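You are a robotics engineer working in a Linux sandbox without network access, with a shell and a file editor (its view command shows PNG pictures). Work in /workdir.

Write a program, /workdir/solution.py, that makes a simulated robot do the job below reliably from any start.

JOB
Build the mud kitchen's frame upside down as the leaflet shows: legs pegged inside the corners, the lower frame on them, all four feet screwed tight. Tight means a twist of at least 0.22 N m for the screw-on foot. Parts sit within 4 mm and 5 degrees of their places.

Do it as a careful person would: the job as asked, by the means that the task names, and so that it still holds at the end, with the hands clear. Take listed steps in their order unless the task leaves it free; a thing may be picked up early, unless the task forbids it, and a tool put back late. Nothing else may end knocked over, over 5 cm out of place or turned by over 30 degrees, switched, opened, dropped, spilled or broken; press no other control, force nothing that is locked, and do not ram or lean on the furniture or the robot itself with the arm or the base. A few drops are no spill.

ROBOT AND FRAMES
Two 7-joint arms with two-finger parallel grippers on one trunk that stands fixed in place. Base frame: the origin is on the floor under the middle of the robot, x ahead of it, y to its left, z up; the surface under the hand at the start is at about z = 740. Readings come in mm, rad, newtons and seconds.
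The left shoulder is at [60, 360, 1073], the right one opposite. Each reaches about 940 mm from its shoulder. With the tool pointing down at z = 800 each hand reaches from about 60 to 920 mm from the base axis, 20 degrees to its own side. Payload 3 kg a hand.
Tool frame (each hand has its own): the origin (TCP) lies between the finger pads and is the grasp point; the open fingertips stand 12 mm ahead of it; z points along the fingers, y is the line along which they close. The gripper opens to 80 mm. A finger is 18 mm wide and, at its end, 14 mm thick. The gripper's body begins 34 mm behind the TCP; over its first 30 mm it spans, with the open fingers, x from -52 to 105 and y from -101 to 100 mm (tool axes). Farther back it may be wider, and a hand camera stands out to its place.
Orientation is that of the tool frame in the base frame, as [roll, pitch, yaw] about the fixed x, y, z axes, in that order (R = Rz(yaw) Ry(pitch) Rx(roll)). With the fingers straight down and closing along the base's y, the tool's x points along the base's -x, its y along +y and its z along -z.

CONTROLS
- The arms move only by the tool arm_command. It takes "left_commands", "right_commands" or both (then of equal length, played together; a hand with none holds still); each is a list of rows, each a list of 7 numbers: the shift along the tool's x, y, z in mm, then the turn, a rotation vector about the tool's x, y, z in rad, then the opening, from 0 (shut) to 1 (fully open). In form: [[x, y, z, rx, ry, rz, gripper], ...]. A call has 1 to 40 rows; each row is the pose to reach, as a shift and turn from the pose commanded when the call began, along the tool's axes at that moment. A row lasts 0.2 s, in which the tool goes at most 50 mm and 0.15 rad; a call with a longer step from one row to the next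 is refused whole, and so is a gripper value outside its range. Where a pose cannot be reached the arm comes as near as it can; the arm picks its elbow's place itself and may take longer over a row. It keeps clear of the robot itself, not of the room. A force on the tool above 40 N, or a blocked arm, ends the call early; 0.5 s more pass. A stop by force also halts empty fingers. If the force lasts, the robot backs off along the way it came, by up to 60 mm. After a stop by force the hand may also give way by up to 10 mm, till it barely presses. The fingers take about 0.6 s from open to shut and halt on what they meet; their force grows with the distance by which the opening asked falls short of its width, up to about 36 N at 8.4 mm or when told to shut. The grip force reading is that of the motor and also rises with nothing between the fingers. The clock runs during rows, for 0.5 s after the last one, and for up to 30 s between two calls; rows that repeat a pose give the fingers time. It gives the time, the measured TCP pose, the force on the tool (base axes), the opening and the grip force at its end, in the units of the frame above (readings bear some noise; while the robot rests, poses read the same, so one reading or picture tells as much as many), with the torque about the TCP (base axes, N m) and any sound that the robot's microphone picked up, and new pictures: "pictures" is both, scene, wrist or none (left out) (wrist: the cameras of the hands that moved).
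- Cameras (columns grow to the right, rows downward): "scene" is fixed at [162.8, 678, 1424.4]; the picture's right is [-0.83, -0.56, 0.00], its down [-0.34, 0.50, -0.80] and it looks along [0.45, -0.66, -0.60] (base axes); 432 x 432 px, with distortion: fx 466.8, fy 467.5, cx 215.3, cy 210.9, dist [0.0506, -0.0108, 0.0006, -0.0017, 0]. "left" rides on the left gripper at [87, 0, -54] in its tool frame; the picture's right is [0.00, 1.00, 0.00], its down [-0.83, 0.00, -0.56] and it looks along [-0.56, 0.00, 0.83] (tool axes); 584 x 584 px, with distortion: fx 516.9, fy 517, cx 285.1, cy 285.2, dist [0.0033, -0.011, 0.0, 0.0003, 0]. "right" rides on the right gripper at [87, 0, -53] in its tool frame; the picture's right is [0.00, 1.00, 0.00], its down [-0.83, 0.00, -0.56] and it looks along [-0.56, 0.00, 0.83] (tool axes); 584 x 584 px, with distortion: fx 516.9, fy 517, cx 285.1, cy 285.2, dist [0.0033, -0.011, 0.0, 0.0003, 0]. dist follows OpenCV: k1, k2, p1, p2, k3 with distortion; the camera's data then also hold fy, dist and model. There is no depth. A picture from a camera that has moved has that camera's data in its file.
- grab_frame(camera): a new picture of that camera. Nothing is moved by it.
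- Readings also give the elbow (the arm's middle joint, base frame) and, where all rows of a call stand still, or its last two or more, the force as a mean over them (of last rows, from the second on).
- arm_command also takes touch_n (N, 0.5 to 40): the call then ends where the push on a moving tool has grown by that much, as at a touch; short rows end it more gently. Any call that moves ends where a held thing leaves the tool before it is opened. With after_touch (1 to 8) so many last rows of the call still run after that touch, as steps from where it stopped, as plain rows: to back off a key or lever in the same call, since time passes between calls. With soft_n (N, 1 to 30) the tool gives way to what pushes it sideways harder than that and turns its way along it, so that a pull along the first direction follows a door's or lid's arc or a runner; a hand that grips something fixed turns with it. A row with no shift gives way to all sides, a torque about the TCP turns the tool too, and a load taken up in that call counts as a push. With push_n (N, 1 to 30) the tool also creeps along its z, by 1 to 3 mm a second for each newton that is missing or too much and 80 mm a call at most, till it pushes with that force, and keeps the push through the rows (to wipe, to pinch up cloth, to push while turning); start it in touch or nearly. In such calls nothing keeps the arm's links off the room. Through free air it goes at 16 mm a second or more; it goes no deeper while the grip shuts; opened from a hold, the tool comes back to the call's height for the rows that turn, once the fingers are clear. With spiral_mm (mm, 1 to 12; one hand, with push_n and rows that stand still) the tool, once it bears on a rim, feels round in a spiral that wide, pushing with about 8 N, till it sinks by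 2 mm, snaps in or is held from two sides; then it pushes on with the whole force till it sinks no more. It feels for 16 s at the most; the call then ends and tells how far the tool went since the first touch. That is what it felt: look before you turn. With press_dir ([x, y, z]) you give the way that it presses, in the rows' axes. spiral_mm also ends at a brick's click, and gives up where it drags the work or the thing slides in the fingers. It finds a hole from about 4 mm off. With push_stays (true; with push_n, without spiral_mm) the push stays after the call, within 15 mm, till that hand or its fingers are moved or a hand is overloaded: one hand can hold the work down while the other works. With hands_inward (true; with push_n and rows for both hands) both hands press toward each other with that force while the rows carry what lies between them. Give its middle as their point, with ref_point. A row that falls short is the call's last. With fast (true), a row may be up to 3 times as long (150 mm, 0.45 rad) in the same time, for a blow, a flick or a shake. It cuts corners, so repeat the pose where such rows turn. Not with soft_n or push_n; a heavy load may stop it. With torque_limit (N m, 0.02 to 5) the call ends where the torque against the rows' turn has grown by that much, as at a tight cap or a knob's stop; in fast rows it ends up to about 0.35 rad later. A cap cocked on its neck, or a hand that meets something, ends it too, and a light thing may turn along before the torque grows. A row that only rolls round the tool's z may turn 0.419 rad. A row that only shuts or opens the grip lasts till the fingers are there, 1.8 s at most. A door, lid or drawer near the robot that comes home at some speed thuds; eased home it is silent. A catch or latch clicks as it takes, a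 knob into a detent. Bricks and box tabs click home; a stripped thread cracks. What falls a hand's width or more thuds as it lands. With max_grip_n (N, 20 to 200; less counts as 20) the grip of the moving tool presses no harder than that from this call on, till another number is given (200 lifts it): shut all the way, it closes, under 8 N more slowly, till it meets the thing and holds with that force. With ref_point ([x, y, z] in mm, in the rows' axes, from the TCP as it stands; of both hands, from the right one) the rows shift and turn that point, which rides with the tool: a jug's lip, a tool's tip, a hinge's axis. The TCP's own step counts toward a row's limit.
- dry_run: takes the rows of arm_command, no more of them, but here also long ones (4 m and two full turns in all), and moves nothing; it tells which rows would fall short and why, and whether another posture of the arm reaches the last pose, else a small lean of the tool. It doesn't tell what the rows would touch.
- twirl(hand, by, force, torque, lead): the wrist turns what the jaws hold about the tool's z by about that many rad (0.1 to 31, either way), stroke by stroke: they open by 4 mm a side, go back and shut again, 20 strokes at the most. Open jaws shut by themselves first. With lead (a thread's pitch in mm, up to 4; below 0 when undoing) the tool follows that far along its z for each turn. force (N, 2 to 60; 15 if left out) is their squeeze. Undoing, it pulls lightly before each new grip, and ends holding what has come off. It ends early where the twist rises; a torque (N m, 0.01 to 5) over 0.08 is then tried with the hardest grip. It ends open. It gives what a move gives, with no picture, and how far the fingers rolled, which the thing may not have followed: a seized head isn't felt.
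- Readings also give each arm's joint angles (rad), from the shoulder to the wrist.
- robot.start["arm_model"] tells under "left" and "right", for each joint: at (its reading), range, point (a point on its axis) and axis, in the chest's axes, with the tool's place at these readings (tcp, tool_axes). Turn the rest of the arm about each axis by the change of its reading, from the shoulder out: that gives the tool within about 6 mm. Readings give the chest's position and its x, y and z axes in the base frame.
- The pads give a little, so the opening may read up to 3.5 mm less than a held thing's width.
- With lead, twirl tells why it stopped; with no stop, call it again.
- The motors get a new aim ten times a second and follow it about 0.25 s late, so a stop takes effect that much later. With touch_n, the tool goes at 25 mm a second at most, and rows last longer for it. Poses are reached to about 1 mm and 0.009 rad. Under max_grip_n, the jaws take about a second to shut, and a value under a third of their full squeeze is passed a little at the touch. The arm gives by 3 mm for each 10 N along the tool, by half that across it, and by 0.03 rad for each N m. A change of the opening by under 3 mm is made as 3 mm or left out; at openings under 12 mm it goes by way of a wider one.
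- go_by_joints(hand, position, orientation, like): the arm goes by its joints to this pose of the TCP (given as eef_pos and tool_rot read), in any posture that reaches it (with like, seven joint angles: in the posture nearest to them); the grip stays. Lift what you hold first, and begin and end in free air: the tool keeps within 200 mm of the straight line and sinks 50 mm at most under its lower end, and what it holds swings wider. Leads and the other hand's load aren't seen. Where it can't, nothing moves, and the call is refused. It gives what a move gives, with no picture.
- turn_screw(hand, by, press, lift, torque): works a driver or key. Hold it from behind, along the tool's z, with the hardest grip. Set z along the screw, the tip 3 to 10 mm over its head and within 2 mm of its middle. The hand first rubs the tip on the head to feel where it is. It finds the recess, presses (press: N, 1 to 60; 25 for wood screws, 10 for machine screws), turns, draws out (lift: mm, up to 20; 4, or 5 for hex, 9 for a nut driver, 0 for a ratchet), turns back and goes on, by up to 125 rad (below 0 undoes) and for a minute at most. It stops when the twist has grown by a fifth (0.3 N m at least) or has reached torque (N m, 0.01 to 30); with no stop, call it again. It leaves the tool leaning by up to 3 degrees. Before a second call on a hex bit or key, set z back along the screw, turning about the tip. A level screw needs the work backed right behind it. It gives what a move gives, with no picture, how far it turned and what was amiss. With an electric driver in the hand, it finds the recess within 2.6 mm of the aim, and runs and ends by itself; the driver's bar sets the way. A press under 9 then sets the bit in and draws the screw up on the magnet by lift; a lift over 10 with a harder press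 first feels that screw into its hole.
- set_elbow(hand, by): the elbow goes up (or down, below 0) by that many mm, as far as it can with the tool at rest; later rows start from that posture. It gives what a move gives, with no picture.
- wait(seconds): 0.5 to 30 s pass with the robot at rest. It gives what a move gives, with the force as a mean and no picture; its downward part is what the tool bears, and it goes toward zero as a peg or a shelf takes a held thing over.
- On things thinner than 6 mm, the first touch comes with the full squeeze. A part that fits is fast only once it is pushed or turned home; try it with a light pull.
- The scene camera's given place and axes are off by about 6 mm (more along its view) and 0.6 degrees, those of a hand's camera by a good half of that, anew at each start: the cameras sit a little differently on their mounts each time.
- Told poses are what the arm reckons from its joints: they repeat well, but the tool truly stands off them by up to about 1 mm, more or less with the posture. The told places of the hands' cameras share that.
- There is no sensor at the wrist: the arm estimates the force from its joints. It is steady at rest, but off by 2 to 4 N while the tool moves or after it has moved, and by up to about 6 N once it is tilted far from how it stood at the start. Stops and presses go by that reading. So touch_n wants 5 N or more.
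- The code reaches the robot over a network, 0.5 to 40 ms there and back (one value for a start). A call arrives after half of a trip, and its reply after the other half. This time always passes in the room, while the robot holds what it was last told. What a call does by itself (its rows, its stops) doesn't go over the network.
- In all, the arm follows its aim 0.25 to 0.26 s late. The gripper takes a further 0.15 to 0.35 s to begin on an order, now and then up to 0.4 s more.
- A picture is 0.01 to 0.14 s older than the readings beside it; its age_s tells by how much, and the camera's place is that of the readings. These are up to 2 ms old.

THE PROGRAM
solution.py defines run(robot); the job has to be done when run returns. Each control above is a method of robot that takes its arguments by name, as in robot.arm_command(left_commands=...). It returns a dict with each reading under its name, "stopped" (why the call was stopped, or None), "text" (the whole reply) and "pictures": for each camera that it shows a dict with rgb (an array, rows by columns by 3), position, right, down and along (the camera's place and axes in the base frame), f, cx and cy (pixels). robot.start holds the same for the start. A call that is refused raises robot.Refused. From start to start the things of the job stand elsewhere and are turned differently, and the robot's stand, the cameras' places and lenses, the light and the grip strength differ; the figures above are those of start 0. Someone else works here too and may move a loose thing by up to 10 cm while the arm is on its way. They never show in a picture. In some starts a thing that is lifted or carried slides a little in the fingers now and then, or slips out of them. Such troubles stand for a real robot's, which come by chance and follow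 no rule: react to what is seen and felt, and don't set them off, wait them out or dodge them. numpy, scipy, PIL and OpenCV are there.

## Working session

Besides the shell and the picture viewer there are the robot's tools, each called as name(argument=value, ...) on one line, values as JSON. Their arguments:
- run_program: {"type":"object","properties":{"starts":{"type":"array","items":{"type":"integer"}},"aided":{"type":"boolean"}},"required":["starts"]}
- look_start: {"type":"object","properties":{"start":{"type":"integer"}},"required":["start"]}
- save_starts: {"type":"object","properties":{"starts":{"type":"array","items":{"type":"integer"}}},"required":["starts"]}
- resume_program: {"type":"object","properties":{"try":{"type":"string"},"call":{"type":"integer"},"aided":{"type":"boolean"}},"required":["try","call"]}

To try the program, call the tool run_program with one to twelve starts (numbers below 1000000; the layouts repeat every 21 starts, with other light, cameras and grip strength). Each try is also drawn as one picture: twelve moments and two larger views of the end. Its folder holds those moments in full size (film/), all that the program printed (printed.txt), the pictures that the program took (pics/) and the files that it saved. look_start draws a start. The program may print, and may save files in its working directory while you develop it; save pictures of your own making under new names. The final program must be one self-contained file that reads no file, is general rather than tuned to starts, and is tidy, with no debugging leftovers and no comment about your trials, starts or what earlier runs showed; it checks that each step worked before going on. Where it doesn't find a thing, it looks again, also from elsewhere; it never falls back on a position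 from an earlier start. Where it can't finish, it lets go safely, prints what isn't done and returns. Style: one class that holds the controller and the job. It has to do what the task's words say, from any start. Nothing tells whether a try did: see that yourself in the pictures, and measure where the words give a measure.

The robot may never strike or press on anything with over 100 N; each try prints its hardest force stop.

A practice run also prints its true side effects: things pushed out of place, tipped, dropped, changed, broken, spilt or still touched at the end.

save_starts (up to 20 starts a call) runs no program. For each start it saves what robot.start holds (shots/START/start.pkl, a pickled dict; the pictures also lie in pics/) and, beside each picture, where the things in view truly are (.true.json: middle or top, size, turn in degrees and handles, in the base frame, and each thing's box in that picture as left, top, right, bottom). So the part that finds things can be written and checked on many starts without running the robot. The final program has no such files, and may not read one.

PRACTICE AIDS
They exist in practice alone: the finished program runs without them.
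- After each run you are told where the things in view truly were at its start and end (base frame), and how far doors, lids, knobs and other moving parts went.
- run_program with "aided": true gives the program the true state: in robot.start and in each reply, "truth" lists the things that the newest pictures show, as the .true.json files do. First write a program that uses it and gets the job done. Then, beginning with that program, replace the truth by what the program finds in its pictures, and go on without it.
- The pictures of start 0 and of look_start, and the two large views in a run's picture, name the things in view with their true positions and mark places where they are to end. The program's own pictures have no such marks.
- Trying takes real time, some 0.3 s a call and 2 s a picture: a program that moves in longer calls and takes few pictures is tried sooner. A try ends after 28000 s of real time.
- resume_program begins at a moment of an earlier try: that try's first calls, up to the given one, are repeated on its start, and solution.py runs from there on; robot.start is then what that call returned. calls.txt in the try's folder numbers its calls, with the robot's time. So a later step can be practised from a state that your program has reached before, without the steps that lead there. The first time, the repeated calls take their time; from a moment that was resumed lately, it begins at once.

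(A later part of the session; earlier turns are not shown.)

```bash
cd /workdir; cat src/50_handle.py
```

```text
    # ---------------------------------------------------------------- looking, taking and putting down

    @staticmethod
    def survey_pose(hand, x, y, yaw):
        side = 1 if hand == 'left' else -1
        return np.array([x, side * y, 1200.0]), aim(side * yaw * DEG)

    def go_home(self, hand):
        p, R = self.survey_pose(hand, *SURVEY[-1])
        return np.linalg.norm(self.tool(hand)[0] - p) < 30 or self.travel(hand, p, R)

    def go(self, hand, p, R):
        """Travels to the pose, with the other hand out of the way."""
        self.go_home(self.other(hand))
        arrived = self.travel(hand, p, R)
        if self.held[hand]:
            self.check_grip(hand)
        if not arrived:
            raise Setback(f"the {hand} hand didn't get through")

    def survey(self):
        """Looks the whole table over with both hands, and from other places too if something isn't found."""
        self.unseen, views = UNSEEN, []
        for hand in sorted(HANDS, key=lambda hand: -abs(self.tool(hand)[0][1])) * 2:
            self.go_home(hand)
        for aside in (0, 60, -60):
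            for hand in HANDS:
                self.opening[hand] = 80
                for x, y, yaw in SURVEY:
                    if self.travel(hand, *self.survey_pose(hand, x + aside, y - abs(aside), yaw + aside / 2)):
                        views.append(self.look(hand))
                self.go_home(hand)
            self.take_stock(views)
            if not self.missing():
                break
        self.unseen = NOTHING
        if len(self.open_seats('leg')) < COUNT['leg']:
            self.work_pose = self.frame
        else:
            self.choose_work_pose()

    def look_at(self, hand, target, distance, tilts, yaws=np.arange(24) * 15 * DEG):
        """A view with the target in its middle, from the handiest of the given tool turns."""
        turns = np.array([aim(yaw, tilt * DEG) for tilt in tilts for yaw in yaws])
        places = target - turns @ (CAMERA_PLACE + distance * CAMERA_AXIS)
        posture = self.posture(hand, places, turns)
        cost = np.abs(posture.twist - self.posture(hand, *self.tool(hand)).twist) + np.arange(len(turns)) // len(yaws)
        self.go_home(self.other(hand))
        usable = np.flatnonzero((posture.slack > 8) & (self.room(hand, places, turns) > 12))
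        for i in usable[np.argsort(cost[usable])][:4]:
            self.travel(hand, places[i], turns[i])
            p, R = self.tool(hand)
            if np.linalg.norm((target - p) @ R - CAMERA_PLACE - distance * CAMERA_AXIS) < 60:
                return self.look(hand)
        raise Setback(f"the {hand} hand didn't get a view")

    def hover(self, hand, p, R):
        """A view of a grasp, from over it."""
        self.go(hand, self.within_reach(hand, p + R @ (25, 0, -110), R), R)
        return self.look(hand)

    def recheck(self, part, view):
        """Measures a resting part anew, and makes sure that its neighbours are where they were."""
        before = part.p
        if not self.confirm(part, [view], self.parts) or np.linalg.norm(part.p - before) > 10:
            raise Setback(f"the {part.kind} isn't where it was")
        for other in self.loose():
            share, count = self.agreement(other, [view], self.parts)
            if count > 30 and share < 0.25:
                raise Setback(f"a {other.kind} isn't where it was")

    def hold(self, hand, part):
        p, R = self.tool(hand)
        part.in_hand = (part.p - p) @ R, R.T @ part.R
        self.held[hand] = part

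    def tool_for(self, hand, p, R):
        """The tool's pose that puts what it holds at this pose."""
        offset, turned = self.held[hand].in_hand
        facing = R @ turned.T
        return p - facing @ offset, facing

    def carry(self, hand, poses, step, **options):
        """Takes what the hand holds through the poses. Returns why it stopped early, if it did."""
        stops = [self.tool(hand)] + [self.tool_for(hand, *pose) for pose in poses]
        pieces = [self.line(start, end, step) for start, end in zip(stops, stops[1:])]
        stopped = self.follow(hand, *(np.concatenate(x) for x in zip(*pieces)), **options)
        self.check_grip(hand)
        return stopped

    def bring(self, hand, p, R):
        """Carries what the hand holds through free air to the pose, and returns the view from there."""
        self.go(hand, *self.tool_for(hand, p, R))
        return self.check_load(hand)

    @staticmethod
    def grip_width(part, R):
        """How wide the part is between the fingers of a tool that is turned so."""
        return GRASPS[part.kind].widths[np.abs(R[:, 1] @ part.R).argmax()]

    def gripping(self, hand):
        return self.held[hand] is not None and self.width(hand) > min(GRASPS[self.held[hand].kind].widths) / 2

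    def spans(self, hand, part):
        """Whether the fingers stand as far apart as the part is wide."""
        return abs(self.width(hand) - self.grip_width(part, self.tool(hand)[1])) < 4

    def check_grip(self, hand):
        if not self.spans(hand, self.held[hand]):
            raise Setback(f"the {self.held[hand].kind} isn't between the fingers as it should be")

    def check_load(self, hand):
        """Measures how the part sits in the fingers, and returns the view."""
        self.check_grip(hand)
        part, view, axes = self.held[hand], self.look(hand), np.kron(np.eye(2), self.tool(hand)[1])
        firm, slid = (Record(kind=part.kind, p=part.p, R=part.R) for _ in range(2))
        for tried, spread in (firm, IN_HAND[part.kind]), (slid, SLID):
            self.fit([tried], [view], [axes @ np.diag(np.square(spread)) @ axes.T], (8, 5, 3, 2),
                     [self.frame] * (part.kind == 'peg'))
        far = np.linalg.norm(slid.p - firm.p) > 3.5 or np.linalg.norm(turn_of(firm.R.T @ slid.R)) > 4 * DEG
        best = slid if slid.quality > firm.quality + 0.1 and (far or firm.quality < 0.55) else firm
        if best.quality < 0.4:
            raise Setback(f'the {part.kind} sits badly in the fingers')
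        vars(part).update(vars(best))
        self.hold(hand, part)
        return view

    def pick(self, part, way):
        """Looks at the part once more, takes it in this way and lifts it a little."""
        hand, table = way.hand, GRASPS[part.kind]
        self.attempt = part, hand, way.index
        self.opening[hand] = table.opening
        self.recheck(part, self.hover(hand, *pose_in(part, way.p, way.R)))
        p, R = pose_in(part, way.p, way.R)
        self.go(hand, p - 40 * R[:, 2], R)
        self.move(hand, p - 20 * R[:, 2], R, step=20)
        if self.move(hand, p, R, step=10, touch_n=12):
            raise Setback(f'the fingers met something on the way to the {part.kind}')
        self.set_jaws(hand, 0, max_grip_n=200)
        self.hold(hand, part)
        part.origin = Record(p=part.p, R=part.R)
        self.check_grip(hand)
        self.shift(hand, FRAME_LIFT * Z, step=15)
        self.check_load(hand)

    def hand_over(self, way):
        """Passes what one hand holds to the other, which takes it in this way."""
        giver, taker = way.first.hand, way.hand
        part = self.held[giver]
        self.bring(giver, way.air.p, way.air.R)
        p, R = pose_in(part, way.p, way.R)
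        self.opening[taker] = GRASPS[part.kind].opening
        if not self.travel(taker, p - 60 * R[:, 2], R):
            raise Setback(f"the {taker} hand didn't get through")
        self.move(taker, p - 30 * R[:, 2], R, step=15)
        if not self.move(taker, p, R, step=5, touch_n=10):
            self.set_jaws(taker, 0, max_grip_n=200)
        if not self.spans(taker, part):
            self.draw_off(taker, GRASPS[part.kind].opening, 70)
            raise Setback(f"the {part.kind} doesn't pass from hand to hand")
        self.held[giver] = None
        self.hold(taker, part)
        self.draw_off(giver, self.width(giver) + 8, 70)

    def draw_off(self, hand, opening, back):
        """Opens the fingers and draws them away along their own axis."""
        self.set_jaws(hand, opening)
        self.held[hand] = None
        self.shift(hand, -back * self.tool(hand)[1][:, 2], step=25)

    def let_go(self, hand, back=55):
        self.draw_off(hand, GRASPS[self.held[hand].kind].opening, back)

    def put_down(self, hand, spot):
        """Lowers the held part from just over the spot till it rests there, and checks that it does."""
        part = self.held[hand]
        self.move(hand, *self.tool_for(hand, spot.p - Z, spot.R), step=4, touch_n=10)
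        grasp = self.tool(hand)
        self.let_go(hand)
        part.p, part.R = spot.p, spot.R
        self.recheck(part, self.hover(hand, *grasp))

    def free_hands(self):
        """Puts what the hands still hold back where it was taken, and raises them clear of the work."""
        for hand, part in self.held.items():
            if self.gripping(hand):
                if part.kind == 'peg' and self.clearance(part, [self.frame]) < 3:
                    self.shift(hand, -(PEG_SHAFT + 5) * unit(part.R[:, 0] * (1, 1, 0)), step=8)
                self.shift(hand, 35 * Z, step=8)
            if self.gripping(hand):
                if self.travel(hand, *self.tool_for(hand, part.origin.p + 30 * Z, part.origin.R)):
                    self.put_down(hand, part.origin)
                elif self.gripping(hand):
                    self.shift(hand, (TABLE - self.tool(hand)[0][2]) * Z, step=5, touch_n=8)
                    self.let_go(hand)
            if self.held[hand]:
                self.parts.remove(part)
                self.held[hand] = None
            p, R = self.tool(hand)
            if p[2] < TABLE + 260:
                self.set_jaws(hand, min(self.width(hand) + 12, 80))
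                self.shift(hand, -40 * R[:, 2], step=20)
                twist = np.clip(self.posture(hand, p, R).twist, *(self.twist_range(hand) + (0.5, -0.5)))
                self.travel(hand, *self.upright(hand, np.r_[p[:2], TABLE + 300], twist))

    def relocate(self, plan):
        """Takes a part or the frame to the planned spot."""
        part, hand, spot = plan.part, plan.way.hand, plan.spot
        frame_way = list(zip(*self.frame_way(spot)))[1:]
        self.pick(part, plan.way.first or plan.way)
        if plan.way.first:
            self.hand_over(plan.way)
            part.origin = spot
        if part is self.frame:
            self.carry(hand, frame_way, 42)
            self.check_load(hand)
        else:
            self.bring(hand, spot.p + 30 * Z, spot.R)
        self.put_down(hand, spot)
        if part is self.frame:
            self.work_pose = self.frame
```

```bash
cd /workdir; cat src/60_job.py src/70_run.py
```

```text
    # ---------------------------------------------------------------- fitting the parts

    def see_frame(self, view):
        """Measures the frame's place anew."""
        seated = [seat.part for seat in self.seats if seat.part]
        held = [part for part in self.held.values() if part]
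        before = self.frame.p, self.frame.R
        for reaches, play in ((8, 5, 3, 2), 3), ((24, 16, 10, 6, 3, 2), 10):
            self.frame.p, self.frame.R = before
            self.fit([self.frame], [view], [[play, play, 0.1, 0.0005, 0.0005, play / 300]], reaches,
                     seated + held + self.loose('leg'))
            self.settle()
            if self.frame.quality > 0.6:
                return
        if self.frame.quality < 0.45:
            raise Setback("the frame isn't where it was")

    def turn_at(self, hand, seat, rises=(0, 60)):
        """Of the turns in which the held part fills its seat, the one that suits the arm best; in the frame's axes."""
        def comfort(R):
            poses = [self.tool_for(hand, *pose_in(self.frame, seat.p + rise * Z, R)) for rise in rises]
            postures = [self.posture(hand, *pose) for pose in poses]
            return min(min(posture.slack, 30) - abs(posture.twist) for posture in postures)
        return max(seat.R @ seat.alike, key=comfort)

    def fit_leg(self, hand, seat):
        """Leans the leg, feels its low corner into a corner of the socket, and stands it up on the way down."""
        leg, R = self.held[hand], self.turn_at(hand, seat)

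        def leaning(corner, lean, inset, height):
            tilt = turn(np.cross(Z, corner) * lean * DEG)
            low = seat.p * (1, 1, 0) + corner * (15.5 - inset) + (FRAME_TOP + height) * Z
            return pose_in(self.frame, low - tilt @ corner * 15, tilt @ R)

        def comfort(corner):
            p, facing = self.tool_for(hand, *leaning(corner, 12, 4.5, 22))
            return min(self.posture(hand, p, facing).slack, 60) + min(self.room(hand, p[None], facing[None])[0], 15)

        for corner in sorted((np.array([x, y, 0]) for x in (1, -1) for y in (1, -1)), key=comfort, reverse=True)[:3]:
            self.see_frame(self.bring(hand, *leaning(corner, 12, 4.5, 22)))
            self.carry(hand, [leaning(corner, 12, 4.5, 4)], 20)
            steps = (12, 4.5, -3.3), (12, -5, -3.3), (12, -5, -7), (8, -4, -9), (4, -3, -12), (0, -1, -18)
            self.carry(hand, [leaning(corner, *step) for step in steps], 4, touch_n=12)
            for _ in range(3):
                self.carry(hand, [leaning(corner, 0, 0.5, -59)], 5, touch_n=8)
                if leg.p[2] < TABLE + FRAME_FLOOR + 4:
                    self.let_go(hand, 70)
                    return
                if leg.p[2] > TABLE + FRAME_TOP - 8:
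                    break
            self.shift(hand, (TABLE + FRAME_TOP + 22 - leg.p[2]) * Z, step=10)
        raise Setback("the leg doesn't go into its socket")

    def fit_peg(self, hand, seat):
        """Feels the peg's tip into its hole, slides it most of the way in and lets go."""
        peg, inward = self.held[hand], seat.R[:, 0]

        def out_by(gap, up=0.0, side=0.0):
            return pose_in(self.frame, seat.p - gap * inward + (0, side, up), seat.R)

        def gap():
            return (out_by(0)[0] - peg.p) @ self.frame.R @ inward

        for offset in PEG_PROBES:
            self.see_frame(self.bring(hand, *out_by(PEG_SHAFT + 16, up=70)))
            self.carry(hand, [out_by(PEG_SHAFT + 16, *offset)], 30)
            self.carry(hand, [out_by(PEG_SHAFT + 5, *offset)], 10)
            self.carry(hand, [out_by(PEG_SHAFT - 10, *offset)], 3, touch_n=6)
            self.see_frame(self.check_load(hand))
            if peg.R[:, 0] @ self.frame.R @ inward < np.cos(7 * DEG):
                raise Setback('the peg has turned in the fingers')
            if gap() < PEG_SHAFT - 5:
                break
            self.carry(hand, [out_by(PEG_SHAFT + 16, *offset)], 10)
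        else:
            raise Setback("the peg doesn't find its hole")
        for _ in range(3):
            if not self.carry(hand, [out_by(13)], 4, touch_n=6):
                break
        self.set_jaws(hand, GRASPS['peg'].opening)
        self.held[hand] = None
        self.shift(hand, self.frame.R @ inward * -42, step=20)

    def push_peg(self, hand, seat):
        """Pushes the peg home with the shut fingers."""
        inward, R = self.frame.R @ seat.R[:, 0], self.frame.R @ seat.R @ aim(0, 20 * DEG)
        home = pose_in(self.frame, seat.p + 8 * Z, seat.R)[0] - (PEG_HEAD + 13) * inward
        self.opening[hand] = 0
        self.go(hand, home - 45 * inward, R)
        self.move(hand, home - 18 * inward, R, step=6)
        self.move(hand, home + 3 * inward, R, step=3, touch_n=15)
        self.shift(hand, -30 * inward, step=15)

    def fit_rail(self, hand, seat):
        """Sets the rail, sloping a little, first on the stud under the camera and then on the far one."""
        rail, half = self.held[hand], RAIL_HALF[seat.kind] - 15
        middle, level = pose_in(self.frame, seat.p, self.turn_at(hand, seat))
        end = np.sign(rail.in_hand[1][0, 0])
        near, far = (np.array([side * end * half, 0, -9 * (seat.kind == 'long rail')]) for side in (1, -1))
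        sloping = level @ turn(Y * end * 10 / (2 * half))

        def set_on(hole, point):
            return point - sloping @ hole, sloping

        def engages(hole, tip):
            self.carry(hand, [set_on(hole, tip + 4 * Z)], 10)
            miss = (tip - rail.p - rail.R @ hole) * (1, 1, 0)
            if np.linalg.norm(miss) > 0.6:
                self.shift(hand, miss)
            self.shift(hand, (tip - rail.p - rail.R @ hole - 7 * Z) * Z, step=3, touch_n=6)
            self.check_load(hand)
            return (rail.p + rail.R @ hole - tip)[2] < -3.5

        tip = middle + level @ (end * half, 0, FRAME_FLOOR + LEG_TIP - RAIL_LEVEL)
        for probe in PROBES[[0, 0, 1, 2, 3, 4]]:
            tip = self.stud_tip(self.bring(hand, *set_on(near, tip + level @ (end * 22, 30, 22))), tip)
            self.carry(hand, [set_on(near, tip + 12 * Z)], 20)
            if engages(near, tip + level @ probe):
                break
            self.shift(hand, 25 * Z, step=10)
        else:
            raise Setback(f"the {rail.kind} doesn't find the first stud")
        if not any(engages(far, tip + level @ (probe - 2 * end * half * X)) for probe in PROBES):
            raise Setback(f"the {rail.kind} doesn't find the second stud")
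        self.carry(hand, [(rail.p - 4 * Z, level)], 4, touch_n=7)
        height = self.tool(hand)[0][2] + middle[2] - rail.p[2] - 1
        if not any(self.rub_down(hand, seat, height, reach) for reach in (1.8, 3.5, 5.5)):
            raise Setback(f"the {rail.kind} doesn't go all the way down")
        self.let_go(hand)

    def rub_down(self, hand, seat, height, reach):
        """Presses a rail down, working its shoulders past the other rails' edges. Tells whether the tool got that low."""
        start = self.tool(hand)[0]
        along, outward = self.frame.R @ seat.R[:, 0], self.frame.R @ unit(seat.p * (1, 1, 0))
        for side in (0, 1, -1, 0) if seat.kind == 'short rail' else (0, 0):
            place = (start + reach * side * along + abs(side) * outward)[:2]
            self.move(hand, np.r_[place, max(height, self.tool(hand)[0][2] - 2)], step=2)
            self.move(hand, np.r_[place, height], step=3, touch_n=7)
        return self.tool(hand)[0][2] < height + 3

    def fit_foot(self, hand, seat):
        """Turns the foot onto its stud till a light pull shows that the thread has it, and runs it most of the way down."""
        foot = self.held[hand]
        tip = pose_in(self.frame, seat.p * (1, 1, 0) + (FRAME_FLOOR + LEG_TIP) * Z, seat.R)[0]
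        facing = self.upright(hand, tip + 15 * Z, self.twist_range(hand)[0] + 0.8)[1]
        R = turn(Z * heading(facing @ foot.in_hand[1][:, 0]))

        def catches(point):
            self.carry(hand, [(point + 12 * Z, turn(Z * heading(foot.R[:, 0])))], 25)
            self.wind_back(hand)
            wound = turn(Z * heading(foot.R[:, 0]))
            self.carry(hand, [(point + 3 * Z, wound)], 10)
            unloaded = self.force(hand)
            self.carry(hand, [(point - 7 * Z, wound)], 2, touch_n=5)
            self.shift(hand, -1.2 * Z)
            self.roll(hand, STROKE, THREAD_PITCH)
            self.shift(hand, 9 * Z, step=3)
            if (unloaded - self.force(hand))[2] > 5.5:
                self.shift(hand, -7.5 * Z, step=3)
                return True
            self.wind_back(hand)
            return False

        for probes in PROBES[:1], PROBES[:5], PROBES:
            tip = self.stud_tip(self.bring(hand, tip + 22 * Z - 45 * facing[:, 0], R), tip)
            if any(catches(tip + facing @ probe) for probe in probes):
                break
            self.shift(hand, 20 * Z, step=10)
        else:
            raise Setback("the foot doesn't catch on its stud")
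        self.held[hand], seat.part = None, foot
        for _ in range(5):
            self.set_jaws(hand, 45)
            self.wind_back(hand)
            self.grip_foot(hand, 20)
            self.roll(hand, STROKE, THREAD_PITCH)
        self.set_jaws(hand, 45)

    def grip_foot(self, hand, force):
        self.set_jaws(hand, 0, max_grip_n=force)
        if abs(self.width(hand) - GRASPS['foot'].widths[0]) > 4:
            raise Setback("the foot isn't on its stud")

    def twist(self, hand):
        """Turns the tool a short step in the tightening direction, and returns the twist that it then bears."""
        self.roll(hand, 0.04)
        return self.now[hand + '_ft_torque'][2]

    def snug(self, hand):
        """Turns the foot with the hardest grip, and returns the highest twist that it bore for some steps on end."""
        self.set_jaws(hand, 50)
        self.wind_back(hand)
        idle = np.mean([self.twist(hand) for _ in range(5)])
        self.grip_foot(hand, 200)
        readings, borne = [self.twist(hand) for _ in range(3)], 0.0
        while len(readings) < 18 and borne < FOOT_TWIST + 0.12:
            readings.append(self.twist(hand))
            borne = max(borne, np.mean(readings[-4:]) - idle)
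        self.set_jaws(hand, 50)
        return borne

    def tighten(self, hand, seat):
        """Turns the foot on till it is measured to bear the twist asked for, and lifts the hand off."""
        p = pose_in(self.frame, seat.p + 16 * Z, seat.R)[0]
        if np.linalg.norm(self.tool(hand)[0] - p) > 20:
            p = p + self.inspect(hand, seat) * (1, 1, 0)
            self.opening[hand] = 50
            self.go(hand, *self.upright(hand, p + 40 * Z, 0))
            self.move(hand, p, step=8, touch_n=10)
        for _ in range(3):
            self.wind_back(hand)
            self.grip_foot(hand, 200)
            self.take(self.robot.twirl(hand=hand, by=12.0, lead=THREAD_PITCH, force=20, torque=FOOT_TWIST))
            if tight := self.snug(hand) > FOOT_TWIST:
                break
        self.shift(hand, 50 * Z, step=25)
        if not tight:
            raise Setback("the foot doesn't get tight")

    def inspect(self, hand, seat):
        """Looks at a fitted part, and returns how far it is off its place."""
        p, R = pose_in(self.frame, seat.p, seat.R)
        self.opening[hand] = 80
        target = p + (120 if seat.kind == 'leg' else 0) * Z
        view = self.look_at(hand, target, 280, (-30, -20) if seat.kind == 'peg' else (0, -15, 10))
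        self.see_frame(view)
        p, R = pose_in(self.frame, seat.p, seat.R)
        tries = [Record(kind=seat.kind, p=p - out * R[:, 0], R=R) for out in ((0, 6, 13, 25) if seat.kind == 'peg' else (0,))]
        for tried in tries:
            self.fit([tried], [view], [[3, 3, 3, 0.02, 0.02, 0.02]], (8, 5, 3, 2),
                     [part for part in self.parts if part is not seat.part])
        best = max(tries, key=lambda tried: tried.quality)
        if best.quality < LEAST_QUALITY[seat.kind]:
            raise Setback(f"the {seat.kind} isn't in its place")
        return best.p - p

    def finish(self, seat):
        """Brings a part that sits in its seat all the way home, and checks that it is."""
        seat.tries += 1
        if seat.kind == 'peg':
            self.push_peg(seat.hand, seat)
        if seat.kind == 'foot':
            self.tighten(seat.hand, seat)
        offset = self.inspect(seat.hand, seat)
        seat.done = seat.kind != 'peg' or offset @ self.frame.R @ seat.R[:, 0] > -2.2

    # ---------------------------------------------------------------- the job

    def fit_next(self, kind):
        pairs = self.pairings(kind, self.frame)
        if not pairs:
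            raise Setback(f'a {kind} is missing')
        ready = [pair for pair in pairs if pair.way]
        plans = (self.parking(pair.part, pair.hands) for pair in pairs if self.astray(pair.part) or not ready)
        if plan := next(filter(None, plans), None):
            self.relocate(plan)
            return
        if not ready:
            raise Setback(f'no {kind} can be taken')
        pair = max(ready, key=lambda pair: pair.part.p[0] if kind == 'leg' else pair.way.ease)
        hand, seat = pair.way.hand, pair.seat
        if 'rail' in kind:
            middle = pose_in(self.frame, seat.p, seat.R)[0]
            self.see_frame(self.look_at(hand, middle, 300, (-10, -25, 5)))
        self.pick(pair.part, pair.way)
        seat.hand, seat.tries = hand, 0
        {'leg': self.fit_leg, 'peg': self.fit_peg, 'foot': self.fit_foot}.get(kind, self.fit_rail)(hand, seat)
        seat.part = pair.part
        self.settle()

    def next_step(self):
        """Does what comes next. Tells whether there was anything left to do."""
        unfinished = [seat for seat in self.seats if seat.part and not seat.done and seat.tries < MOST_TRIES]
        kinds = [kind for kind in ORDER if self.open_seats(kind)]
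        if unfinished:
            self.finish(unfinished[0])
        elif not kinds:
            return False
        elif plan := kinds[0] == 'leg' and self.next_clearing():
            self.relocate(plan)
        elif self.work_pose is not self.frame:
            raise Setback("the frame's way can't be cleared")
        else:
            self.fit_next(kinds[0])
        return True

    def build(self):
        """Works step by step. It looks the table over at first, after each setback and at the end."""
        unsure = True
        for _ in range(MOST_STEPS):
            try:
                if unsure:
                    self.free_hands()
                    self.survey()
                self.attempt = None
                worked = self.next_step()
                if unsure and not worked:
                    break
                unsure = not worked
            except (Setback, self.robot.Refused) as setback:
                print(f'setback: {setback}')
                self.failures.append(self.attempt)
                unsure = True
                if len(self.failures) > MOST_SETBACKS:
                    break
        self.withdraw()

    def withdraw(self):
        """Lets go of all, takes the hands away and tells what isn't done."""
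        for _ in range(2):
            with contextlib.suppress(Setback, self.robot.Refused):
                self.free_hands()
                for hand in HANDS:
                    self.go_home(hand)
        left = [f"{count} of {COUNT[kind]} for '{kind}'" for kind in ORDER
                if (count := sum(seat.kind == kind and not seat.done for seat in self.seats))]
        print('not done: ' + ', '.join(left) if left else 'done')
```

```bash
cd /workdir; cat src/30_find.py
```

```text
    # ---------------------------------------------------------------- finding things by colour

    @staticmethod
    def tints(image):
        """Green over red, green over blue and brightness, all as logarithms."""
        red, green, blue = np.moveaxis(np.log(image.astype(np.float32) + 6), -1, 0)
        return np.stack([green - red, green - blue, green], -1)

    def learn_table_colour(self, views):
        for hand in HANDS:
            tints = np.vstack([self.tints(v.image[::6, ::6]).reshape(-1, 3) for v in views if v.hand == hand])
            self.table_tint[hand] = np.median(tints[(tints[:, 0] > 0.08) & (tints[:, 1] > 0.02)], 0)

    def labels(self, view):
        """Each pixel's colour class. The fingers are left out."""
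        if view.labels is None:
            over_red, over_blue, light = np.moveaxis(self.tints(view.image) - self.table_tint[view.hand], -1, 0)
            warm = (over_blue - over_red > 0.16) | (view.image[..., 0] > 251)
            view.labels = np.select([(over_red > -0.13) & (over_blue > -0.12), over_red < -0.8, warm, light < -0.45],
                                    [GREEN, RED, WOOD, BLACK], PALE).astype(np.uint8)
            p, R, width = view.hands[view.hand]
            view.labels[self.outline(view, hand_solids(width)[:4], p, R, 14)] = UNKNOWN
        return view.labels

    def outline(self, view, solids, p, R, grow):
        """The pixels that the solids cover, grown by some."""
        mask = np.zeros(view.image.shape[:2], np.uint8)
        for solid in solids:
            pixels, depth = self.project(view, solid.corners @ R.T + p)
            if depth.min() > 10:
                hull = cv2.convexHull(pixels.round().astype(np.int32))
                cv2.fillConvexPoly(mask, hull, 1)
                cv2.polylines(mask, [hull], True, 1, 2 * grow + 1)
        return mask > 0

    def unexplained(self, view, parts):
        """The colour classes without what these parts account for."""
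        labels = self.labels(view).copy()
        for part in parts:
            for solid, colour in LOOKS[part.kind]:
                covered = self.outline(view, [solid], part.p, part.R, 2)
                labels[covered & ((labels == colour) | (part.kind == 'frame') & (labels == BLACK))] = UNKNOWN
        return labels

    def labels_at(self, view, labels, points):
        pixels, depth = self.project(view, points)
        shown = self.in_picture(view, pixels, depth, 0)
        column, row = np.moveaxis((pixels * shown[..., None]).round().astype(int), -1, 0)
        return labels[row, column] * shown

    def evidence(self, views, labels, points, colour):
        """How surely something of this colour fills each point: no view may see the table through it."""
        seen = np.array([self.labels_at(view, own, points) for view, own in zip(views, labels)])
        votes = (seen > GREEN if colour is None else seen == colour).sum(0)
        if colour != GREEN:
            votes -= 2 * (seen == GREEN).sum(0)
        return (votes.clip(0) / ((seen != UNKNOWN).sum(0) + 0.3)).astype(np.float32)

    @staticmethod
    def grid(xs, ys, z, cell=CELL):
        x, y = np.meshgrid(np.arange(xs[0], xs[1] + 0.1, cell), np.arange(ys[0], ys[1] + 0.1, cell))
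        return np.stack([x, y, np.full(x.shape, z)], -1)

    def candidates(self, kind, rest, views, known, count):
        """The likeliest poses of a part that rests on the table turned by rest, best first."""
        corners = SHAPES[kind].corners @ rest.T
        origin = Z * (TABLE - corners[:, 2].min())
        half = int(np.linalg.norm(corners[:, :2], axis=1).max() / CELL) + 6
        area = np.array(self.table_area) + np.array([-half, half]) * CELL
        labels = [self.unexplained(view, known) for view in views]
        layers = []
        for level in np.arange(TABLE + 10, origin[2] + corners[:, 2].max() - 5, 45):
            local = (self.grid(*[(-half * CELL, half * CELL)] * 2, level) - origin) @ rest
            for solid, colour in LOOKS[kind]:
                depth = depth_in([solid], local)
                inside, ring = depth > 1.5, (depth < -4) & (depth > -14)
                if inside.any():
                    layers.append((self.evidence(views, labels, self.grid(*area, level), colour),
                                   (inside / inside.sum() - ring / ring.sum()).astype(np.float32)))
        yaws = np.linspace(0, 2 * np.pi, max(24, 2 * half), endpoint=False)
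        best, best_yaw = np.zeros((2,) + layers[0][0].shape)
        for yaw in yaws:
            spin = cv2.getRotationMatrix2D((half, half), -yaw / DEG, 1)
            score = np.mean([cv2.filter2D(filled, -1, cv2.warpAffine(kernel, spin, kernel.shape))
                             for filled, kernel in layers], 0)
            best_yaw[score > best] = yaw
            best = np.maximum(best, score)
        places = self.grid(*area, origin[2])
        best[depth_in([self.table_top], places) < -25] = 0
        peaks = np.argwhere((best == ndimage.maximum_filter(best, 9)) & (best > 0.2))
        peaks = sorted(map(tuple, peaks), key=lambda at: -best[at])[:count]
        return [Record(kind=kind, p=places[at], R=turn(Z * best_yaw[at]) @ rest, score=best[at]) for at in peaks]

    def agreement(self, part, views, known):
        """The share of the part's visible body that has its colour, and how many points that rests on."""
        (solid, colour), marks = LOOKS[part.kind][0], []
        middle = solid.corners.mean(0)
        points = (middle + (solid.corners - middle) * np.linspace(0, 0.7, 6)[:, None, None]).reshape(-1, 3)
        points = points @ part.R.T + part.p
        for view in views:
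            seen = self.labels_at(view, self.labels(view), points)
            shown = (seen != UNKNOWN) & ~self.hidden(view, points, others=[k for k in known if k is not part])
            marks.append((seen[shown] == colour) | (seen[shown] == PALE) & (colour == WOOD))
        marks = np.concatenate(marks)
        return marks.sum() / max(len(marks), 1), len(marks)

    def resting(self, kind, views, known):
        """Parts of this kind that the views show resting on the table, besides the known ones."""
        count = COUNT[kind] - len(self.of_kind(kind)) + 4
        tried = [part for rest in RESTS[kind] for part in self.candidates(kind, rest, views, known, count)]
        tried += [self.end_for_end(part) for part in tried if abs(part.R[2, 2]) < 0.5 and kind != 'foot']
        return [part for part in tried if self.clearance(part, known) > -12 and self.confirm(part, views, known)]

    @staticmethod
    def end_for_end(part):
        """The part turned half round about the vertical through its body's middle."""
        middle = part.p + part.R @ LOOKS[part.kind][0][0].corners.mean(0)
        half_turn = turn(Z * np.pi)
        return Record(kind=part.kind, p=middle + half_turn @ (part.p - middle), R=half_turn @ part.R)

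    def strange_lines(self, view):
        """The ends of the picture's straight edges along wood that no known part accounts for."""
        ends = cv2.createLineSegmentDetector().detect(cv2.cvtColor(view.rgb, cv2.COLOR_RGB2GRAY))[0].reshape(-1, 2, 2)
        strange = cv2.dilate((self.labels(view) == WOOD).astype(np.uint8), np.ones((7, 7)))
        for part in self.parts:
            if part.kind == 'leaflet':
                strange[self.outline(view, SHAPES[part.kind].solids, part.p, part.R, 0)] = 0
            points, tangents = self.visible_edges(view, part)
            dashes = self.project(view, part.p + (points[:, None] + tangents[:, None] * [[-4], [4]]) @ part.R.T)[0]
            cv2.polylines(strange, dashes.round().astype(np.int32), False, 0, 4)
        return ends[cv2.remap(strange, points_on(ends).astype(np.float32), None, cv2.INTER_NEAREST).mean(1) > 0.6]

    def on_lines(self, views, charts, points, tangents):
        """The share of the views in which each point lies on a charted line of its own direction."""
        hits, shown = 0, 4
        for view, chart in zip(views, charts):
            ahead = self.project(view, points + tangents)[0] - self.project(view, points)[0]
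            seen = self.labels_at(view, chart, points)
            hits += (seen > 1) & (np.abs(wrap(seen - np.arctan2(ahead[..., 1], ahead[..., 0]), np.pi)) < 0.08)
            shown += seen > 0
        return hits / shown

    def strange_edges(self, views):
        """The clearest straight edges in space that no known part accounts for, and each view's chart of such lines."""
        charts, fans, edges, distinct = [], [], [], []
        for view in views:
            ends, (eye, R) = self.strange_lines(view), self.camera(view)
            charts.append(np.ones(view.rgb.shape[:2], np.float32))
            for a, b in ends:
                cv2.line(charts[-1], a.round().astype(int), b.round().astype(int), float(heading(b - a) + 2 * np.pi), 2)
            ends = (ends[np.linalg.norm(ends[:, 1] - ends[:, 0], axis=1) > 40] - view.lens[2:]) / view.lens[:2]
            fans.append((eye, unit(np.concatenate([ends, np.ones_like(ends[..., :1])], -1) @ R.T)))
        for (eye, rays), (other_eye, bounds) in itertools.permutations(fans, 2):
            planes = np.cross(bounds[:, 0], bounds[:, 1])
            ends = eye + rays * (planes @ (other_eye - eye) / (rays @ planes.T)).transpose(2, 0, 1)[..., None]
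            sight = ends.mean(2) - other_eye
            ends = ends[(np.cross(bounds[:, None, 0], sight) * np.cross(sight, bounds[:, None, 1])).sum(-1) > 0]
            edges.append(ends[np.all((ends[..., 2] > TABLE + 7) & (ends[..., 2] < TABLE + 230), 1)])
        edges = np.concatenate(edges)
        middles, lengths = edges.mean(1), np.linalg.norm(edges[:, 1] - edges[:, 0], axis=1)
        within = np.max([depth_in(SHAPES[part.kind].solids, (middles - part.p) @ part.R) for part in self.parts], 0)
        kept = (lengths > 50) & (lengths < 340) & (within < -5) & (depth_in([self.table_top], middles) > 0)
        edges, lengths = edges[kept], lengths[kept]
        support = self.on_lines(views, charts, points_on(edges), unit(edges[:, 1:] - edges[:, :1])).sum(1) * np.sqrt(lengths)
        for edge in edges[np.argsort(-support)[:400]]:
            if all(np.linalg.norm(np.cross(edge - a, unit(b - a)), axis=1).max() > 8 for a, b in distinct):
                distinct.append(edge)
        return distinct[:12], charts

    def leaning(self, kinds, views):
        """Legs and rails of these kinds that the views show in any pose, also on top of other things."""
        edges, charts = self.strange_edges(views) if kinds else ([], [])
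        found = []
        for kind in kinds:
            body, (points, tangents) = LOOKS[kind][0][0].corners, SHAPES[kind].samples[::2, :2].transpose(1, 0, 2)
            tried = []
            for edge, way, rest, side, end in itertools.product(edges, (1, -1), LYING[kind], (1, -1), (1, 0, -1)):
                run = way * (edge[1] - edge[0])
                across = unit(np.cross(Z, run))
                axes, half = np.c_[unit(run), across, np.cross(unit(run), across)], np.ptp(body @ rest.T, axis=0) / 2
                middle = edge.mean(0) - axes @ (end * (half[0] - np.linalg.norm(run) / 2), side * half[1], half[2])
                tried.append(Record(kind=kind, p=middle - axes @ rest @ body.mean(0), R=axes @ rest))
            if tried:
                support = self.on_lines(views, charts, np.array([points @ part.R.T + part.p for part in tried]),
                                        np.array([tangents @ part.R.T for part in tried])).sum(1)
                found += [tried[i] for i in np.argsort(-support)[:16]]
        return [part for part in found if self.confirm(part, views, self.parts, ANYHOW) and part.quality > 0.6]

    def confirm(self, part, views, known, spread=ON_TABLE):
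        """Fits a resting part to the views, and tells whether they bear it out."""
        others = [other for other in known if other is not part]
        tries = []
        for yaw in (0, 30, -30) if part.kind == 'leg' and part.R[2, 2] > 0.9 else (0,):
            tries.append(Record(kind=part.kind, p=part.p, R=turn(Z * yaw * DEG) @ part.R))
            round_foot = part.kind == 'foot' and abs(part.R[2, 2]) > 0.9
            self.fit(tries[-1:], views, [spread[:5] + [1e-5 if round_foot else 0.1]], (8, 5, 3, 2), others)
            if tries[-1].quality > 0.75:
                break
        best = max(tries, key=lambda tried: tried.quality)
        if (best.quality < 0.45 or best.support < 20 or self.clearance(best, others) < -TOUCHING
                or self.height(best) < -3 or self.agreement(best, views, others)[0] < 0.6):
            return False
        vars(part).update(vars(best))
        return True

    @staticmethod
    def height(part):
        """How far the part's lowest corner is over the table."""
        return (SHAPES[part.kind].corners @ part.R[2]).min() + part.p[2] - TABLE

    def clearance(self, part, others):
        if not others:
            return np.inf
        return gaps(blocks_at(SHAPES[part.kind].blocks, part.p[None], part.R[None]), self.obstacles(parts=others))[0]

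    def learn_table_top(self, views):
        places = self.grid(*WORKSPACE, TABLE, 6.0)
        green = self.evidence(views, [self.labels(view) for view in views], places, GREEN) > 0.55
        regions, _ = ndimage.label(ndimage.binary_opening(green, iterations=3))
        sizes = np.bincount(regions.ravel())
        sizes[0] = 0
        outline = cv2.convexHull(places[sizes[regions] > 0.1 * sizes.max()][:, :2].astype(np.float32))[:, 0]
        self.table_top = prism(outline, 0, 2 * TABLE)
        self.table_area = list(zip(outline.min(0), outline.max(0)))

    def first_sight(self, views):
        """Finds the parts by colour and learns from them how the cameras sit."""
        self.learn_table_colour(views)
        self.learn_table_top(views)
        for kind, count in COUNT.items():
            for part in self.candidates(kind, np.eye(3), views, self.parts, count + 3):
                if part.score > 0.5 and self.clearance(part, self.parts) > -8 and len(self.of_kind(kind)) < count:
                    self.parts.append(part)
        self.fit(self.parts, views, [ON_TABLE] * len(self.parts), (14, 10, 7, 5, 3, 2), cameras=True)
        for leaflet in self.candidates('leaflet', np.eye(3), views, [], 1):
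            leaflet.R = turn(Z * wrap(heading(leaflet.R[:, 0]), np.pi))
            self.fit([leaflet], views, [ON_TABLE], (16, 12, 8, 5, 3))
            self.parts.append(leaflet)

    def take_stock(self, views):
        """Brings all poses up to date, and searches the table for what isn't where it was."""
        first = not self.parts
        if first:
            self.first_sight(views)
        self.adopt_frame(views)
        doubtful = []
        for part in self.loose():
            confirmed = self.confirm(part, views, self.parts)
            if not confirmed or part.quality < 0.65:
                self.parts.remove(part)
                doubtful += [part] * confirmed
        while self.missing() and self.search(views, doubtful):
            pass
        if first:
            parts = self.loose() + [self.frame]
            self.fit(parts, views, [ON_TABLE] * len(parts), (3, 2), cameras=True)
        for part in self.loose('leg') + self.loose('foot'):
            self.orient(part, views)

    def search(self, views, doubtful):
        """Adds the missing parts that the views show most clearly. Tells whether there were any."""
        found = doubtful + [part for kind in self.missing() for part in self.resting(kind, views, self.parts)]
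        found += self.leaning([kind for kind in self.missing() if kind in LYING], views)
        added = []
        for part in sorted(found, key=lambda part: -part.quality):
            if (part.kind in self.missing() and self.clearance(part, self.parts) > -TOUCHING
                    and (not added or part.kind not in LYING or part.quality > added[0].quality - 0.2)):
                self.parts.append(part)
                added.append(part)
        return bool(added)

    def missing(self):
        return [kind for kind, count in COUNT.items() if len(self.of_kind(kind)) < count]

    def adopt_frame(self, views):
        """Measures or finds the frame, keeps it the same way round as before, and checks what should sit in it."""
        for frame in self.of_kind('frame'):
            if not self.confirm(frame, views, self.loose() + self.of_kind('leaflet')):
                self.parts.remove(frame)
        if not self.of_kind('frame'):
            self.parts += sorted(self.resting('frame', views, []), key=lambda frame: frame.quality)[-1:]
        if not self.of_kind('frame'):
            raise Setback('the frame is not to be seen')
        before, self.frame = self.frame, self.of_kind('frame')[0]
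        if before is not None and self.frame.R[:, 0] @ before.R[:, 0] < 0:
            self.frame.R = self.frame.R @ turn(Z * np.pi)
        self.settle()
        for seat in self.seats:
            if seat.part and self.agreement(seat.part, views, self.parts)[0] < 0.4:
                self.parts.remove(seat.part)
                seat.part, seat.done = None, False

    def settle(self):
        """Lets the fitted parts follow the frame."""
        for seat in self.seats:
            if seat.part:
                seat.part.p, seat.part.R = pose_in(self.frame, seat.p, seat.R)

    def orient(self, part, views):
        """Turns a leg's or a foot's pose so that its hole is on the faces where the views show one."""
        if part.kind == 'leg':
            holes = [self.hole_evidence(part, views, 15 * face + LEG_HOLE * Z, face, Z) for face in (X, -X, Y, -Y)]
            if sum(holes[2:]) > sum(holes[:2]):
                part.R = part.R @ turn(Z * np.pi / 2)
        elif self.hole_evidence(part, views, FOOT_HEIGHT * Z, Z, X) > self.hole_evidence(part, views, 0 * Z, -Z, X):
            part.p, part.R = pose_in(part, FOOT_HEIGHT * Z, FLIPPED)

    def hole_evidence(self, part, views, centre, normal, beside):
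        """Above zero if the views show a dark spot at this point of a part's face, below if they show none."""
        spots = np.array([(0, 0), (-1.5, 0), (1.5, 0), (0, -1.5), (0, 1.5), (0, -13), (0, -10), (0, 10), (0, 13)])
        points = pose_in(part, centre + spots @ [np.cross(beside, normal), beside], part.R)[0]
        evidence = 0.0
        for view in views:
            pixels, depth = self.project(view, points)
            facing = unit(self.camera(view)[0] - points[0]) @ part.R @ normal
            if facing > 0.2 and self.in_picture(view, pixels, depth).all() and not self.hidden(view, points, part).any():
                column, row = pixels.round().astype(int).T
                light = view.image[row, column].mean(1)
                darkness = 1 - light[:5].min() / max(np.median(light[5:]), 1)
                evidence += facing * np.clip(darkness - 0.2, -0.2, 0.2)
        return evidence

    def stud_tip(self, view, expected):
        """Finds a stud's flat end near where it is expected: an even disc that differs from all around it."""
        places = expected + self.grid((-10, 10), (-10, 10), 0, 0.25).reshape(-1, 3)
        spokes = turn(Z * np.arange(16)[:, None] * np.pi / 8) @ X
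        points = places[:, None] + np.concatenate([spokes * radius for radius in (1.2, 2.6, 3.5)])
        colours = cv2.remap(view.image, self.project(view, points)[0].astype(np.float32), None, cv2.INTER_LINEAR)
        contrast = np.linalg.norm(colours - colours[:, :32].mean(1, keepdims=True), axis=2)
        score = np.quantile(contrast[:, 32:], 0.25, axis=1) / (contrast[:, :32].mean(1) + 3)
        return places[score.argmax()] if score.max() > 2.3 else expected

    def of_kind(self, kind, parts=None):
        return [part for part in (self.parts if parts is None else parts) if part.kind == kind]
```

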